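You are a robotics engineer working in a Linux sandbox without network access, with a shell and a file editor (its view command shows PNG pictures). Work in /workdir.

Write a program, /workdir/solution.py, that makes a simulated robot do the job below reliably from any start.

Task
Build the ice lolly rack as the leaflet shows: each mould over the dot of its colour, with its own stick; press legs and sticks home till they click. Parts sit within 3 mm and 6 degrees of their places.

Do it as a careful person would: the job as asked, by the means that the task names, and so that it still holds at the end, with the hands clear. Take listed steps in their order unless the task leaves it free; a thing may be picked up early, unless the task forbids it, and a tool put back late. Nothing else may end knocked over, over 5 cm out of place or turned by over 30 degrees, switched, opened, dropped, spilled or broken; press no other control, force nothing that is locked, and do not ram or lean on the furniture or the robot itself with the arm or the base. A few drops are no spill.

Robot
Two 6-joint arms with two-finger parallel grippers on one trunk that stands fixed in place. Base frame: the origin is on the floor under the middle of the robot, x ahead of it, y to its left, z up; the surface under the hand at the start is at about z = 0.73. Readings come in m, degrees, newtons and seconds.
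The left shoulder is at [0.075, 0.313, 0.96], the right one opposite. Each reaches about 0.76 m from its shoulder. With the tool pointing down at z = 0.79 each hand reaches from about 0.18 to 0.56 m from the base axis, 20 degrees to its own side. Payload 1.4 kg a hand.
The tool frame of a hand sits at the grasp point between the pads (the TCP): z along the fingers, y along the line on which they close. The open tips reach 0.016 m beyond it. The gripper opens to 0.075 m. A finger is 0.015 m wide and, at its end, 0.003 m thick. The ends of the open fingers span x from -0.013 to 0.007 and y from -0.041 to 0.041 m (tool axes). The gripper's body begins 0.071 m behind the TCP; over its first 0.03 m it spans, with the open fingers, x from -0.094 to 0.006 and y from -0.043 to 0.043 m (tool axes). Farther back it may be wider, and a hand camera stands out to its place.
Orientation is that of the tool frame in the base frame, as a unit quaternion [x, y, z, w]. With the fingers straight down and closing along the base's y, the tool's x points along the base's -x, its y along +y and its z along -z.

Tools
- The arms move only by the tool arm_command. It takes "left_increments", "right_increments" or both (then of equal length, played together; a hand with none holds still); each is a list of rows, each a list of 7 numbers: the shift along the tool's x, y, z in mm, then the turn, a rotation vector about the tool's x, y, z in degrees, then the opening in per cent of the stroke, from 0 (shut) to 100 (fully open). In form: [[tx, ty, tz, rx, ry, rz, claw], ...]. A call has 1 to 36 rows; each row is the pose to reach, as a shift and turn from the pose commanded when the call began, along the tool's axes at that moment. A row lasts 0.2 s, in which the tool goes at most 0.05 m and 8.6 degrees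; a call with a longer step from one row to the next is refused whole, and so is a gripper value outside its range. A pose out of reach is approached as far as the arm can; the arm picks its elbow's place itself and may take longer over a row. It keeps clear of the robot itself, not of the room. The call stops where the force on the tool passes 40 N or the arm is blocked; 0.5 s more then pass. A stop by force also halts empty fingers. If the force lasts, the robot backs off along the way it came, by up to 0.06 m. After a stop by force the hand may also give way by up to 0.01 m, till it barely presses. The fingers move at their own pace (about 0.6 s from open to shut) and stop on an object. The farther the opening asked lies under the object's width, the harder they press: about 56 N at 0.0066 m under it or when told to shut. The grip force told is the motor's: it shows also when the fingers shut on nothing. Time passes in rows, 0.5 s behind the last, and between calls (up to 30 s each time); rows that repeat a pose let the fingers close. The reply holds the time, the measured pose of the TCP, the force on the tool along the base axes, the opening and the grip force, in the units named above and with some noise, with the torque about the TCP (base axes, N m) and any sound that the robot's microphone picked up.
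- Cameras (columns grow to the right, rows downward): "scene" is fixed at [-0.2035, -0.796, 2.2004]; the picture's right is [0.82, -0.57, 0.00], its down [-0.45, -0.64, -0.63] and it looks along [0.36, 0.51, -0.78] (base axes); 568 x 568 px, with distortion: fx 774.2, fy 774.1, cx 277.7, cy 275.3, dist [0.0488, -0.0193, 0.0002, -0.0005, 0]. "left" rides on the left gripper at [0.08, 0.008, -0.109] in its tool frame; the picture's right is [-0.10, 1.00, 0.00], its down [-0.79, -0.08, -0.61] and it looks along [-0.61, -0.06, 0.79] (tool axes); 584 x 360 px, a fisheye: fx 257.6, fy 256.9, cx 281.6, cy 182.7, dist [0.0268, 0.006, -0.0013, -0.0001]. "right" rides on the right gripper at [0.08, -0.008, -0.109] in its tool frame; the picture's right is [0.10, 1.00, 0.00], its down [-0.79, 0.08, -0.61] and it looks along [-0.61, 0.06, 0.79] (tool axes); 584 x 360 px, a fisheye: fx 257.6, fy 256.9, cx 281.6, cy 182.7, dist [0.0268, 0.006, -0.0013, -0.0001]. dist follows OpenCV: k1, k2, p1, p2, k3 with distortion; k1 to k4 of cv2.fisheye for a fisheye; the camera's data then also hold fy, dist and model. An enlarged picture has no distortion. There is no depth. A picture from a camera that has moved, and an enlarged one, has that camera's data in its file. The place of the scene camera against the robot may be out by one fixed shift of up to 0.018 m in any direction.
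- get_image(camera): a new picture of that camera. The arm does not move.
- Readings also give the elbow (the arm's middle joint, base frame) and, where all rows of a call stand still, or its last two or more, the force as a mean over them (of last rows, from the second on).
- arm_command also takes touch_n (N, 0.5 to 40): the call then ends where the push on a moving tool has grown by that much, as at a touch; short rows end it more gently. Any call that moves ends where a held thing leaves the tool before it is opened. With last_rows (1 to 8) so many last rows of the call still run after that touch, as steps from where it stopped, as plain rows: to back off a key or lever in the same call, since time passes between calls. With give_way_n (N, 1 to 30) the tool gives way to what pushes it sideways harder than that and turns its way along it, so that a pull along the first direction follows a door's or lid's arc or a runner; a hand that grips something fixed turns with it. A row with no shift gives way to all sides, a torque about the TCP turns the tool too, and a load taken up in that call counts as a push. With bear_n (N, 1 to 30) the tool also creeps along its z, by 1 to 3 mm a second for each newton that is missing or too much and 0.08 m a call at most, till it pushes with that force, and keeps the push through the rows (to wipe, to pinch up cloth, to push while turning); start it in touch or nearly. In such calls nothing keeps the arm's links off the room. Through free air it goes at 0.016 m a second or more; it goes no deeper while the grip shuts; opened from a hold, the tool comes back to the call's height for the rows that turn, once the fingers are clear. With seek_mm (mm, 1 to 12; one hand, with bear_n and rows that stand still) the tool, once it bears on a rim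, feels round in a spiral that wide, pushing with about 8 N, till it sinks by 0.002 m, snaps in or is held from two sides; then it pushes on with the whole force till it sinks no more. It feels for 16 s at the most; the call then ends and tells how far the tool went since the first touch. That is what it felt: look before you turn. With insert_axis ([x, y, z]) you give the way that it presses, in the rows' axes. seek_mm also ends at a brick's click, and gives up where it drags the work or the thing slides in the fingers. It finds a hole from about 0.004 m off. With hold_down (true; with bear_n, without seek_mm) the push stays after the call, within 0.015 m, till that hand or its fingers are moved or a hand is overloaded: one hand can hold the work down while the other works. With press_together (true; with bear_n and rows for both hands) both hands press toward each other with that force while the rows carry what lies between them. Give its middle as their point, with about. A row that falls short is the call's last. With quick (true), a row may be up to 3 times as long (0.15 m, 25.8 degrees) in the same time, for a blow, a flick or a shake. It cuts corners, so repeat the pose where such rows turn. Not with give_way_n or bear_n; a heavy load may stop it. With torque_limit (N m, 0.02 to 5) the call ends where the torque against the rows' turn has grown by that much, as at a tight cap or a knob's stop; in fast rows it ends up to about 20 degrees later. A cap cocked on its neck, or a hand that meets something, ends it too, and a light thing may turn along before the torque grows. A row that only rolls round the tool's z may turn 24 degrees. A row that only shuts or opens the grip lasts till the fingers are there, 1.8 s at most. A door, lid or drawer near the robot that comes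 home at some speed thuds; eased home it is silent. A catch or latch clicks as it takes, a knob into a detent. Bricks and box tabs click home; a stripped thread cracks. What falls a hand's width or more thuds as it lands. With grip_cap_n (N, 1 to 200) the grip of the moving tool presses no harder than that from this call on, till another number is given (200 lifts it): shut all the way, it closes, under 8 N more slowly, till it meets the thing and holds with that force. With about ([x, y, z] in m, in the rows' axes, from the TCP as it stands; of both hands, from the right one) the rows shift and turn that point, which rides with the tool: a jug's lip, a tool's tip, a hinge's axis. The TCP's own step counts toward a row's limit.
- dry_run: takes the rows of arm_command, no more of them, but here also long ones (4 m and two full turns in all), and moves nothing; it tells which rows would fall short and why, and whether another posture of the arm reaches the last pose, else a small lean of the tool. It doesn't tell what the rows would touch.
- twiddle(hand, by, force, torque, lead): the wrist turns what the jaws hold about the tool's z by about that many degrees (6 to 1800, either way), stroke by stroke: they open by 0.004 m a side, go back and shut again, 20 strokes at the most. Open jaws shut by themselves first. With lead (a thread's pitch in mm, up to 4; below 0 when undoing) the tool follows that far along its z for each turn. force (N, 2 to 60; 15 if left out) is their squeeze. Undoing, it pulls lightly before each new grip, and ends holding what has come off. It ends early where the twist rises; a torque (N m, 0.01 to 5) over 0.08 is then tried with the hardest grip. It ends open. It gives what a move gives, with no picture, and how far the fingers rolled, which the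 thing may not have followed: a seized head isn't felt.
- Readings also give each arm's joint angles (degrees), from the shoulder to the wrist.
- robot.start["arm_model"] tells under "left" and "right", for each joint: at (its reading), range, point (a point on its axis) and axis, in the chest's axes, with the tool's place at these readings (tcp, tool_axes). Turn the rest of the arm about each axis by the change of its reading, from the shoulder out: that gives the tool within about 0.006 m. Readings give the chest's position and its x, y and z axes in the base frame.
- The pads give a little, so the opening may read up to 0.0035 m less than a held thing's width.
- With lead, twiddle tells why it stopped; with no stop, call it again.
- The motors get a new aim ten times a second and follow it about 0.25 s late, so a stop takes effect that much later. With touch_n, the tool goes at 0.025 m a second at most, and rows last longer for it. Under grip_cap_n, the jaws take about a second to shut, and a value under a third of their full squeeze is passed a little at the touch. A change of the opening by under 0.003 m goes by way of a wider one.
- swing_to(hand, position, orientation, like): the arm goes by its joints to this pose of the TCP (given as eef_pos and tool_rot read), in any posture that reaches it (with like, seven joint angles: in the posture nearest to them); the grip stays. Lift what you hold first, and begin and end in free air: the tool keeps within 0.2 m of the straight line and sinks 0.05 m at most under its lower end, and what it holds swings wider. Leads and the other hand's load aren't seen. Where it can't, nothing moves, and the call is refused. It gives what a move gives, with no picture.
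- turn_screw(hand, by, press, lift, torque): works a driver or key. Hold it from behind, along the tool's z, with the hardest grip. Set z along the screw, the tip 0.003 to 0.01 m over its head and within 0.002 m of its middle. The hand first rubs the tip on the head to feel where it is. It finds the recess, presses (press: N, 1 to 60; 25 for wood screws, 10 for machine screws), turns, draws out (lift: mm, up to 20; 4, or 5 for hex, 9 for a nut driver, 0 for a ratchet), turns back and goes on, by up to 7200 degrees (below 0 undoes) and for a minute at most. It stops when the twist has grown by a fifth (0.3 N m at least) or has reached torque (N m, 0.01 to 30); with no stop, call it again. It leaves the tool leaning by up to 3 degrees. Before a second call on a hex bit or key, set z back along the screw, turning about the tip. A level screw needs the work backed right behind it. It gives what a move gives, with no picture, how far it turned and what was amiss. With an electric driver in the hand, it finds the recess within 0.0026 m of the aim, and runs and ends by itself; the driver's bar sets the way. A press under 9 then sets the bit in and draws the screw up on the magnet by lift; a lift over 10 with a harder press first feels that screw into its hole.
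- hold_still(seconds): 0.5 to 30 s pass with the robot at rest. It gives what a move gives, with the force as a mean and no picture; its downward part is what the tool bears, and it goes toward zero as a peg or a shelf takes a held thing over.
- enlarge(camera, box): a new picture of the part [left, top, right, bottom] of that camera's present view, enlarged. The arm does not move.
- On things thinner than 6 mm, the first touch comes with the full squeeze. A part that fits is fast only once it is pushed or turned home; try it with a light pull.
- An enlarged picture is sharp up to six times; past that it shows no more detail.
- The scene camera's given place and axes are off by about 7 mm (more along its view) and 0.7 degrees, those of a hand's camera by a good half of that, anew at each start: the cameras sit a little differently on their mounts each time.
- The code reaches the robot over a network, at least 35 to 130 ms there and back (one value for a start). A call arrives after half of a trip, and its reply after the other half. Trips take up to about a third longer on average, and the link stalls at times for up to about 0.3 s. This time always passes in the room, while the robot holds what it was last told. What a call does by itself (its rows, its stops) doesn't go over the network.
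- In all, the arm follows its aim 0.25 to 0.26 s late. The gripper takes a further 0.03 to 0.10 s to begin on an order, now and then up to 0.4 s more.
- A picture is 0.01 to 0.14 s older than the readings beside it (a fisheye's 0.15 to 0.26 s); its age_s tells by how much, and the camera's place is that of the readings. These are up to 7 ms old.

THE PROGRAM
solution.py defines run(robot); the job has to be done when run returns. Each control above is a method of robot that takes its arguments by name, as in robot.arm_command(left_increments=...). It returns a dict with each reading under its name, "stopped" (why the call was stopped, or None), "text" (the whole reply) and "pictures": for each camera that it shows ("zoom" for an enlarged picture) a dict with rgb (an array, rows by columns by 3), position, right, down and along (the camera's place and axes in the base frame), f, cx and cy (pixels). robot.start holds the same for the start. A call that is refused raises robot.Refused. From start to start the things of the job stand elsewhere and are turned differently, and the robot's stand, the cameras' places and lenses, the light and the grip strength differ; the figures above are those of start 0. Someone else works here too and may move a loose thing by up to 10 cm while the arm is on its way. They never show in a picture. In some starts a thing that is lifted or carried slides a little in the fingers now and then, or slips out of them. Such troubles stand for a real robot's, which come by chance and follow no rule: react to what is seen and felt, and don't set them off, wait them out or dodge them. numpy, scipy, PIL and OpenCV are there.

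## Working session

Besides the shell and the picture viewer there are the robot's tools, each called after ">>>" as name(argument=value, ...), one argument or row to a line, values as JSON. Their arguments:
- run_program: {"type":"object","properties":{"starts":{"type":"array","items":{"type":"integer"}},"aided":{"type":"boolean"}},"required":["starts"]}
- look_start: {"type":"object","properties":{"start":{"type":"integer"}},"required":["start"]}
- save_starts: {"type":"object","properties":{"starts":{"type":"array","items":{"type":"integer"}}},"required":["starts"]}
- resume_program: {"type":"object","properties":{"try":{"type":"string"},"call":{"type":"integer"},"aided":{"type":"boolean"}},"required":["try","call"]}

Start 0 reads:
t: 0.0
left_eef_pos: [0.2388, 0.4947, 0.9874]
left_tool_rot: [0.0, 1.0, 0.009, -0.001]
left_force: [-0.2, 0.0, -0.6]
left_torque: [-0.01, -0.01, 0.02]
left_opening: 0.0751
left_grip_force: 0.1
left_joint angles: [-40.7, 4.6, 0.0, 98.2, 76.7, 90.8, -40.7]
left_elbow: [0.0914, 0.3266, 1.2259]
right_eef_pos: [0.3227, -0.089, 0.9594]
right_tool_rot: [0.0, 1.0, -0.001, 0.003]
right_force: [0.0, 0.2, 1.1]
right_torque: [0.0, 0.01, -0.01]
right_opening: 0.0751
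right_grip_force: 0.0
right_joint angles: [34.7, 22.1, 0.0, 82.8, 74.9, 90.3, 34.6]
right_elbow: [0.1557, -0.2327, 1.2068]
chest position: [-0.0001, -0.0, 0.9598]
chest axes: [[1.0, -0.0004, 0.0], [0.0004, 1.0, 0.0], [0.0, 0.0, 1.0]]
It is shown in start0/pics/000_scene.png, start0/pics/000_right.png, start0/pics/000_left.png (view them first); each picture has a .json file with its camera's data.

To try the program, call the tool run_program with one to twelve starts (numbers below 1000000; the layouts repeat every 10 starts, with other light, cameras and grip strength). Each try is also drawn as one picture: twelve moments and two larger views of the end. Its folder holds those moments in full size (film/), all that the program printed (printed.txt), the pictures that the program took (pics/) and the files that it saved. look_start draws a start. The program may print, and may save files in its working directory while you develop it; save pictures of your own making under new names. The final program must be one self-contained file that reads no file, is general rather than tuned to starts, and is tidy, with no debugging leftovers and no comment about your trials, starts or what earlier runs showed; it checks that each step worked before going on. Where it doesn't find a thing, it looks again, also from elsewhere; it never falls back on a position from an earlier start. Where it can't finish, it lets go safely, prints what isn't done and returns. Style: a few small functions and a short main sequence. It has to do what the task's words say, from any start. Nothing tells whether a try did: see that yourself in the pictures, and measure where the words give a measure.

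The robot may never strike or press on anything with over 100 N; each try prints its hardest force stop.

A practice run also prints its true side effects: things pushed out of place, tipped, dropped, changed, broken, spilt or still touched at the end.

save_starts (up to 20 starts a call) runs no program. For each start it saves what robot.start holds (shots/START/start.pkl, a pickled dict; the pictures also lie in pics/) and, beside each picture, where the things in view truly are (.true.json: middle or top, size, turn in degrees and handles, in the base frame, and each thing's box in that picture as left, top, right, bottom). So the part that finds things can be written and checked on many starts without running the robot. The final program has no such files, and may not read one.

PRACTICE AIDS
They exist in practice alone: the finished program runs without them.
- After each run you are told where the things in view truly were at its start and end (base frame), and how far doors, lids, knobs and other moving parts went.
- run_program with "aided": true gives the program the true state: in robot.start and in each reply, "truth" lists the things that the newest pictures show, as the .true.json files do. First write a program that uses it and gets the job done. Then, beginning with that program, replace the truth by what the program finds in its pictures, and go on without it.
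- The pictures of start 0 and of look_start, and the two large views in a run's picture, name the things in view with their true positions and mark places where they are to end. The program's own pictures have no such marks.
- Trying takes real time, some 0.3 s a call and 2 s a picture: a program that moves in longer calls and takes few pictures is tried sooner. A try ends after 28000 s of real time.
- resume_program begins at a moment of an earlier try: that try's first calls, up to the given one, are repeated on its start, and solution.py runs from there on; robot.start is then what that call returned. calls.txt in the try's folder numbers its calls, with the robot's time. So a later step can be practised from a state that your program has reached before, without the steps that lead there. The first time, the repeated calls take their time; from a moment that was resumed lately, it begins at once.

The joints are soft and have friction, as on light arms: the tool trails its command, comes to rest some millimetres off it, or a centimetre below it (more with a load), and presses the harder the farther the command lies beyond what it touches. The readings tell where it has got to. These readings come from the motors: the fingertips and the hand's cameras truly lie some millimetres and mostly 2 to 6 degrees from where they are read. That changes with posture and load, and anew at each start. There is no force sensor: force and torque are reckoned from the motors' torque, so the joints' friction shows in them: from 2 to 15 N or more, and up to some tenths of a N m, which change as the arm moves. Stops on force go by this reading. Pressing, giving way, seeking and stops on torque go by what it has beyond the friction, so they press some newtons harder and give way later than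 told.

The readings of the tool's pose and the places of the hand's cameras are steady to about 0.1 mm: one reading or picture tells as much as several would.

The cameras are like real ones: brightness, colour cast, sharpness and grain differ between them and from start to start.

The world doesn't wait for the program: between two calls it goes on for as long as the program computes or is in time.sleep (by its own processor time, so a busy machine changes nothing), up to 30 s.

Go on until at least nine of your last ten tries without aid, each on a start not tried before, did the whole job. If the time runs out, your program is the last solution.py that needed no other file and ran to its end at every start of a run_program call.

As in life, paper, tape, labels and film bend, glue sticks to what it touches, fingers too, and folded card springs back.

```bash
cd /workdir; ls -laR . | head -50; nproc; free -g; python3 -c "import cv2, scipy, numpy, sys; print(cv2.__version__, scipy.__version__, numpy.__version__, sys.version)"
```

```text
.:
total 16
drwxr-xr-x  4 agent agent 4096 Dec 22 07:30 .
drwxr-xr-x 22 root  root  4096 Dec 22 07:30 ..
drwxr-xr-x  2 agent agent 4096 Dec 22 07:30 pics
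drwxr-xr-x  3 agent agent 4096 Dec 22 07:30 start0

./pics:
total 8
drwxr-xr-x 2 agent agent 4096 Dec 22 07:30 .
drwxr-xr-x 4 agent agent 4096 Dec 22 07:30 ..

./start0:
total 12
drwxr-xr-x 3 agent agent 4096 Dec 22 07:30 .
drwxr-xr-x 4 agent agent 4096 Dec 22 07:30 ..
drwxr-xr-x 2 agent agent 4096 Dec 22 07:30 pics

./start0/pics:
total 1120
drwxr-xr-x 2 agent agent   4096 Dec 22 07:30 .
drwxr-xr-x 3 agent agent   4096 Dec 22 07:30 ..
-rw-r--r-- 1 agent agent    274 Jan  1  1970 000_left.json
-rw-r--r-- 1 agent agent 296928 Jan  1  1970 000_left.png
-rw-r--r-- 1 agent agent    276 Jan  1  1970 000_right.json
-rw-r--r-- 1 agent agent 312693 Jan  1  1970 000_right.png
-rw-r--r-- 1 agent agent    278 Jan  1  1970 000_scene.json
-rw-r--r-- 1 agent agent 510701 Jan  1  1970 000_scene.png
2
               total        used        free      shared  buff/cache   available
Mem:               3           0           3           0           0           3
Swap:              0           0           0
4.12.0 1.16.1 2.3.5 3.13.15 (main, Aug  5 2026, 12:25:43) [GCC 15.3.0]
```

View /workdir/start0/pics/000_scene.png

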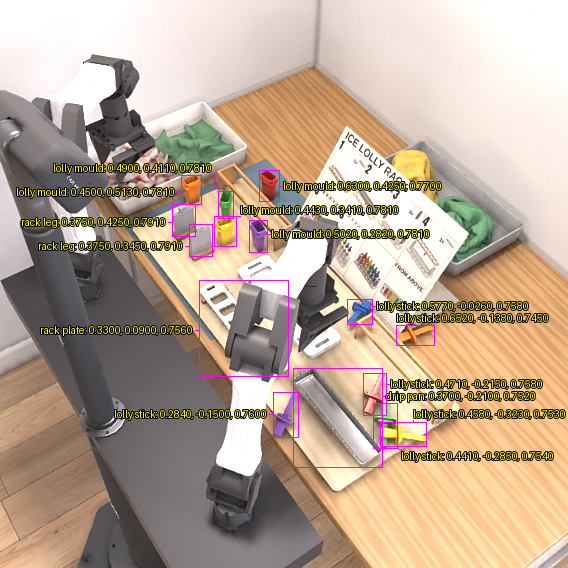

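View /workdir/start0/pics/000_right.png

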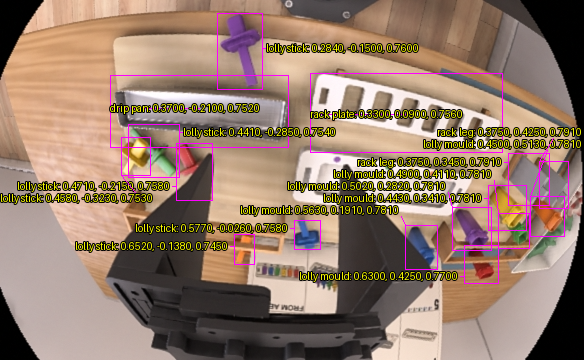

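View /workdir/start0/pics/000_left.png

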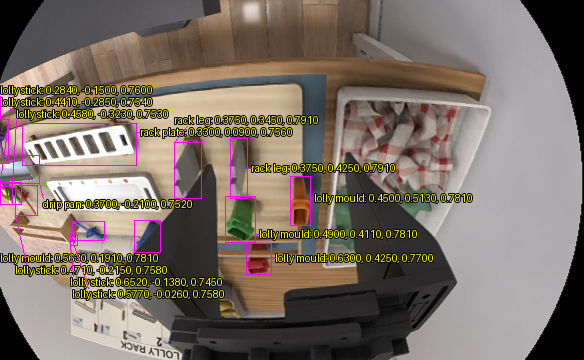

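>>> save_starts(
  starts=[0,1,2,3,4,5,6,7,8,9],
)

```text
shots/0: start.pkl, pics/000_scene.true.json, pics/000_right.true.json, pics/000_left.true.json
shots/1: start.pkl, pics/000_scene.true.json, pics/000_right.true.json, pics/000_left.true.json
shots/2: start.pkl, pics/000_scene.true.json, pics/000_right.true.json, pics/000_left.true.json
shots/3: start.pkl, pics/000_scene.true.json, pics/000_right.true.json, pics/000_left.true.json
shots/4: start.pkl, pics/000_scene.true.json, pics/000_right.true.json, pics/000_left.true.json
shots/5: start.pkl, pics/000_scene.true.json, pics/000_right.true.json, pics/000_left.true.json
shots/6: start.pkl, pics/000_scene.true.json, pics/000_right.true.json, pics/000_left.true.json
shots/7: start.pkl, pics/000_scene.true.json, pics/000_right.true.json, pics/000_left.true.json
shots/8: start.pkl, pics/000_scene.true.json, pics/000_right.true.json, pics/000_left.true.json
shots/9: start.pkl, pics/000_scene.true.json, pics/000_right.true.json, pics/000_left.true.json
```

```bash
cd /workdir; cat start0/pics/*.json; echo; ls -R shots | head -40
```

```text
{"position": [0.1585, 0.5013, 1.0968], "right": [0.0968, 0.9951, 0.0164], "down": [0.7882, -0.0868, 0.6093], "along": [0.6077, -0.046, -0.7928], "f": 257.6, "cx": 281.6, "cy": 182.7, "fy": 256.9, "dist": [0.0268, 0.006, -0.0013, -0.0001], "model": "fisheye", "age_s": 0.219}{"position": [0.2416, -0.0963, 1.0689], "right": [-0.0973, 0.9952, -0.0018], "down": [0.7838, 0.0779, 0.6161], "along": [0.6133, 0.0585, -0.7877], "f": 257.6, "cx": 281.6, "cy": 182.7, "fy": 256.9, "dist": [0.0268, 0.006, -0.0013, -0.0001], "model": "fisheye", "age_s": 0.186}{"position": [-0.2035, -0.796, 2.2004], "right": [0.8187, -0.5743, 0.0], "down": [-0.4471, -0.6374, -0.6276], "along": [0.3604, 0.5138, -0.7785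], "f": 774.2, "cx": 277.7, "cy": 275.3, "fy": 774.1, "dist": [0.0488, -0.0193, 0.0002, -0.0005, 0], "model": "radial", "age_s": 0.048}
shots:
0
1
2
3
4
5
6
7
8
9

shots/0:
pics
start.pkl

shots/0/pics:
000_left.json
000_left.png
000_left.true.json
000_right.json
000_right.png
000_right.true.json
000_scene.json
000_scene.png
000_scene.true.json

shots/1:
pics
start.pkl

shots/1/pics:
000_left.json
000_left.png
000_left.true.json
000_right.json
000_right.png
000_right.true.json
000_scene.json
000_scene.png
```

```bash
cd /workdir; cat shots/0/pics/000_scene.true.json; echo; echo; cat shots/0/pics/000_right.true.json; echo; python3 -c "
import pickle
d=pickle.load(open('shots/0/start.pkl','rb'))
for k,v in d.items():
    if k=='pictures':
        for c,p in v.items(): print(c,{a:(b if a!='rgb' else b.shape) for a,b in p.items()})
    else: print(k,repr(v))
"
```

```text
{"time_s": 0.0, "things": [{"name": "drip pan", "centre": [0.37, -0.21, 0.752], "size": [0.24, 0.056, 0.023], "yaw": -90.0, "tilt": 0, "foot_top_z": [0.741, 0.764], "box": [293, 368, 382, 467]}, {"name": "rack plate", "centre": [0.33, 0.09, 0.756], "size": [0.298, 0.056, 0.006], "yaw": -90.0, "tilt": 0, "foot_top_z": [0.753, 0.759], "box": [199, 280, 288, 376]}, {"name": "lolly mould", "centre": [0.63, 0.425, 0.77], "size": [0.03, 0.048, 0.08], "yaw": 12.0, "tilt": 0, "foot_top_z": [0.73, 0.81], "box": [259, 170, 279, 201]}, {"name": "lolly mould", "centre": [0.45, 0.513, 0.781], "size": [0.03, 0.048, 0.08], "yaw": 88.0, "tilt": 0, "foot_top_z": [0.741, 0.821], "box": [181, 175, 201, 204]}, {"name": "lolly mould", "centre": [0.443, 0.341, 0.781], "size": [0.03, 0.048, 0.08], "yaw": -97.0, "tilt": 0, "foot_top_z": [0.741, 0.821], "box": [214, 216, 236, 246]}, {"name": "lolly mould", "centre": [0.49, 0.411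, 0.781], "size": [0.03, 0.048, 0.08], "yaw": -44.0, "tilt": 0, "foot_top_z": [0.741, 0.821], "box": [218, 191, 233, 218]}, {"name": "lolly mould", "centre": [0.563, 0.191, 0.781], "size": [0.03, 0.048, 0.08], "yaw": 98.0, "tilt": 0, "foot_top_z": [0.741, 0.821]}, {"name": "lolly mould", "centre": [0.502, 0.282, 0.781], "size": [0.03, 0.048, 0.08], "yaw": 176.0, "tilt": 0, "foot_top_z": [0.741, 0.821], "box": [249, 220, 267, 252]}, {"name": "rack leg", "centre": [0.375, 0.425, 0.791], "size": [0.008, 0.056, 0.096], "yaw": -90.0, "tilt": 0, "foot_top_z": [0.743, 0.839], "box": [172, 204, 195, 236]}, {"name": "rack leg", "centre": [0.375, 0.345, 0.791], "size": [0.008, 0.056, 0.096], "yaw": -90.0, "tilt": 0, "foot_top_z": [0.743, 0.839], "box": [189, 224, 212, 256]}, {"name": "lolly stick", "centre": [0.471, -0.215, 0.758], "size": [0.028, 0.046, 0.096], "yaw": 30.0, "tilt": 104, "foot_top_z": [0.732, 0.783], "box": [363, 373, 386, 415]}, {"name": "lolly stick", "centre": [0.652, -0.138, 0.745], "size": [0.028, 0.046, 0.096], "yaw": 97.0, "tilt": 88, "foot_top_z": [0.727, 0.763], "box": [396, 325, 434, 345]}, {"name": "lolly stick", "centre": [0.458, -0.323, 0.753], "size": [0.028, 0.046, 0.096], "yaw": 142.0, "tilt": 81, "foot_top_z": [0.732, 0.775], "box": [380, 422, 426, 446]}, {"name": "lolly stick", "centre": [0.441, -0.285, 0.754], "size": [0.028, 0.046, 0.096], "yaw": 48.0, "tilt": 83, "foot_top_z": [0.734, 0.773], "box": [373, 403, 397, 448]}, {"name": "lolly stick", "centre": [0.577, -0.026, 0.758], "size": [0.028, 0.046, 0.096], "yaw": -159.0, "tilt": 103, "foot_top_z": [0.733, 0.782], "box": [347, 299, 372, 324]}, {"name": "lolly stick", "centre": [0.284, -0.15, 0.76], "size": [0.028, 0.046, 0.096], "yaw": 26.0, "tilt": 122, "foot_top_z": [0.722, 0.797], "box":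 [273, 392, 298, 437]}]}

{"time_s": 0.0, "things": [{"name": "drip pan", "centre": [0.37, -0.21, 0.752], "size": [0.24, 0.056, 0.023], "yaw": -90.0, "tilt": 0, "foot_top_z": [0.741, 0.764], "box": [110, 75, 288, 147]}, {"name": "rack plate", "centre": [0.33, 0.09, 0.756], "size": [0.298, 0.056, 0.006], "yaw": -90.0, "tilt": 0, "foot_top_z": [0.753, 0.759], "box": [310, 73, 502, 152]}, {"name": "lolly mould", "centre": [0.63, 0.425, 0.77], "size": [0.03, 0.048, 0.08], "yaw": 12.0, "tilt": 0, "foot_top_z": [0.73, 0.81], "box": [464, 245, 498, 283]}, {"name": "lolly mould", "centre": [0.45, 0.513, 0.781], "size": [0.03, 0.048, 0.08], "yaw": 88.0, "tilt": 0, "foot_top_z": [0.741, 0.821], "box": [530, 196, 564, 236]}, {"name": "lolly mould", "centre": [0.443, 0.341, 0.781], "size": [0.03, 0.048, 0.08], "yaw": -97.0, "tilt": 0, "foot_top_z": [0.741, 0.821], "box": [488, 185, 526, 230]}, {"name": "lolly mould", "centre": [0.49, 0.411, 0.781], "size": [0.03, 0.048, 0.08], "yaw": -44.0, "tilt": 0, "foot_top_z": [0.741, 0.821], "box": [498, 213, 529, 248]}, {"name": "lolly mould", "centre": [0.563, 0.191, 0.781], "size": [0.03, 0.048, 0.08], "yaw": 98.0, "tilt": 0, "foot_top_z": [0.741, 0.821], "box": [405, 225, 437, 269]}, {"name": "lolly mould", "centre": [0.502, 0.282, 0.781], "size": [0.03, 0.048, 0.08], "yaw": 176.0, "tilt": 0, "foot_top_z": [0.741, 0.821], "box": [452, 207, 491, 250]}, {"name": "rack leg", "centre": [0.375, 0.425, 0.791], "size": [0.008, 0.056, 0.096], "yaw": -90.0, "tilt": 0, "foot_top_z": [0.743, 0.839], "box": [539, 161, 568, 208]}, {"name": "rack leg", "centre": [0.375, 0.345, 0.791], "size": [0.008, 0.056, 0.096], "yaw": -90.0, "tilt": 0, "foot_top_z": [0.743, 0.839], "box": [508, 153, 549, 205]}, {"name": "lolly stick", "centre": [0.471, -0.215, 0.758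], "size": [0.028, 0.046, 0.096], "yaw": 30.0, "tilt": 104, "foot_top_z": [0.732, 0.783], "box": [176, 143, 212, 200]}, {"name": "lolly stick", "centre": [0.652, -0.138, 0.745], "size": [0.028, 0.046, 0.096], "yaw": 97.0, "tilt": 88, "foot_top_z": [0.727, 0.763], "box": [234, 234, 254, 264]}, {"name": "lolly stick", "centre": [0.458, -0.323, 0.753], "size": [0.028, 0.046, 0.096], "yaw": 142.0, "tilt": 81, "foot_top_z": [0.732, 0.775], "box": [121, 137, 150, 175]}, {"name": "lolly stick", "centre": [0.441, -0.285, 0.754], "size": [0.028, 0.046, 0.096], "yaw": 48.0, "tilt": 83, "foot_top_z": [0.734, 0.773], "box": [128, 124, 179, 177]}, {"name": "lolly stick", "centre": [0.577, -0.026, 0.758], "size": [0.028, 0.046, 0.096], "yaw": -159.0, "tilt": 103, "foot_top_z": [0.733, 0.782], "box": [294, 220, 320, 249]}, {"name": "lolly stick", "centre": [0.284, -0.15, 0.76], "size": [0.028, 0.046, 0.096], "yaw": 26.0, "tilt": 122, "foot_top_z": [0.722, 0.797], "box": [217, 13, 262, 89]}]}
stopped None
text 't: 0.0\nleft_eef_pos: [0.2388, 0.4947, 0.9874]\nleft_tool_rot: [0.0, 1.0, 0.009, -0.001]\nleft_force: [-0.2, 0.0, -0.6]\nleft_torque: [-0.01, -0.01, 0.02]\nleft_opening: 0.0751\nleft_grip_force: 0.1\nleft_joint angles: [-40.7, 4.6, 0.0, 98.2, 76.7, 90.8, -40.7]\nleft_elbow: [0.0914, 0.3266, 1.2259]\nright_eef_pos: [0.3227, -0.089, 0.9594]\nright_tool_rot: [0.0, 1.0, -0.001, 0.003]\nright_force: [0.0, 0.2, 1.1]\nright_torque: [0.0, 0.01, -0.01]\nright_opening: 0.0751\nright_grip_force: 0.0\nright_joint angles: [34.7, 22.1, 0.0, 82.8, 74.9, 90.3, 34.6]\nright_elbow: [0.1557, -0.2327, 1.2068]\nchest position: [-0.0001, -0.0, 0.9598]\nchest axes: [[1.0, -0.0004, 0.0], [0.0004, 1.0, 0.0], [0.0, 0.0, 1.0]]'
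t 0.0
left_eef_pos [0.2388, 0.4947, 0.9874]
left_tool_rot [0.0, 1.0, 0.009, -0.001]
left_force [-0.2, 0.0, -0.6]
left_torque [-0.01, -0.01, 0.02]
left_opening 0.0751
left_grip_force 0.1
left_joint angles [-40.7, 4.6, 0.0, 98.2, 76.7, 90.8, -40.7]
left_elbow [0.0914, 0.3266, 1.2259]
right_eef_pos [0.3227, -0.089, 0.9594]
right_tool_rot [0.0, 1.0, -0.001, 0.003]
right_force [0.0, 0.2, 1.1]
right_torque [0.0, 0.01, -0.01]
right_opening 0.0751
right_grip_force 0.0
right_joint angles [34.7, 22.1, 0.0, 82.8, 74.9, 90.3, 34.6]
right_elbow [0.1557, -0.2327, 1.2068]
chest position [-0.0001, -0.0, 0.9598]
chest axes [[1.0, -0.0004, 0.0], [0.0004, 1.0, 0.0], [0.0, 0.0, 1.0]]
scene {'position': array([-0.2035, -0.796 ,  2.2004]), 'right': array([ 0.8187, -0.5743,  0.    ]), 'down': array([-0.4471, -0.6374, -0.6276]), 'along': array([ 0.3604,  0.5138, -0.7785]), 'f': 774.2, 'cx': 277.7, 'cy': 275.3, 'fy': 774.1, 'dist': array([ 0.0488, -0.0193,  0.0002, -0.0005,  0.    ]), 'model': 'radial', 'age_s': 0.048, 'rgb': (568, 568, 3)}
right {'position': array([ 0.2416, -0.0963,  1.0689]), 'right': array([-0.0973,  0.9952, -0.0018]), 'down': array([0.7838, 0.0779, 0.6161]), 'along': array([ 0.6133,  0.0585, -0.7877]), 'f': 257.6, 'cx': 281.6, 'cy': 182.7, 'fy': 256.9, 'dist': array([ 0.0268,  0.006 , -0.0013, -0.0001]), 'model': 'fisheye', 'age_s': 0.186, 'rgb': (360, 584, 3)}
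left {'position': array([0.1585, 0.5013, 1.0968]), 'right': array([0.0968, 0.9951, 0.0164]), 'down': array([ 0.7882, -0.0868,  0.6093]), 'along': array([ 0.6077, -0.046 , -0.7928]), 'f': 257.6, 'cx': 281.6, 'cy': 182.7, 'fy': 256.9, 'dist': array([ 0.0268,  0.006 , -0.0013, -0.0001]), 'model': 'fisheye', 'age_s': 0.219, 'rgb': (360, 584, 3)}
arm_model {'left': {'at': [-40.73, 4.58, 0.0, 98.16, 76.69, 90.78, -40.68], 'range': [[-148.0, 173.0], [-88.0, 118.0], [0.0, 0.0], [2.0, 175.0], [-88.0, 88.0], [2.0, 178.0], [-118.0, 118.0]], 'point': [[0.06, 0.3, -0.0409], [0.0752, 0.313, 0.0], [0.0752, 0.313, 0.0], [0.0911, 0.3268, 0.2632], [0.2823, 0.4913, 0.2676], [0.3127, 0.5176, 0.194], [0.2827, 0.4924, 0.1584]], 'axis': [[0.0, 0.0, -1.0], [-0.6525, 0.7578, 0.0], [0.0, 0.0, 0.0], [-0.6525, 0.7578, 0.0], [-0.6525, 0.7578, 0.0], [0.7578, 0.6524, 0.0099], [0.0014, -0.0167, 0.9999]], 'slides': [False, False, False, False, False, False, False], 'tcp': [0.2386, 0.4946, 0.0274], 'tool_axes': [[-1.0, -0.0009, 0.0014], [-0.0009, 0.9999, 0.0167], [-0.0014, 0.0167, -0.9999]]}, 'right': {'at': [34.65, 22.07, 0.0, 82.76, 74.95, 90.25, 34.63], 'range': [[-148.0, 173.0], [-88.0, 118.0], [0.0, 0.0], [2.0, 175.0], [-88.0, 88.0], [2.0, 178.0], [-118.0, 118.0]], 'point': [[0.06, -0.3, -0.0409], [0.0764, -0.2886, 0.0], [0.0764, -0.2886, 0.0], [0.158, -0.2322, 0.2447], [0.3655, -0.0888, 0.24], [0.3982, -0.0662, 0.1662], [0.3659, -0.0887, 0.1307]], 'axis': [[0.0, 0.0, 1.0], [-0.5686, 0.8226, 0.0], [0.0, 0.0, 0.0], [-0.5686, 0.8226, 0.0], [-0.5686, 0.8226, 0.0], [-0.8226, -0.5686, -0.004], [0.0058, -0.0014, -1.0]], 'slides': [False, False, False, False, False, False, False], 'tcp': [0.3227, -0.0889, -0.0006], 'tool_axes': [[-1.0, -0.0005, -0.0058], [-0.0005, 1.0, -0.0014], [0.0058, -0.0014, -1.0]]}}
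```

```bash
cd /workdir; mkdir -p v; python3 -c "
from PIL import Image
for g in range(3):
    ims=[Image.open(f'shots/{i}/pics/000_scene.png').crop((80,100,520,520)).resize((880,840),Image.LANCZOS) for i in range(g*4,min(10,g*4+4))]
    W=Image.new('RGB',(1760,1680))
    for k,im in enumerate(ims): W.paste(im,((k%2)*880,(k//2)*840))
    W.save(f'v/scenes{g}.png')
"
```

```text
(no output)
```

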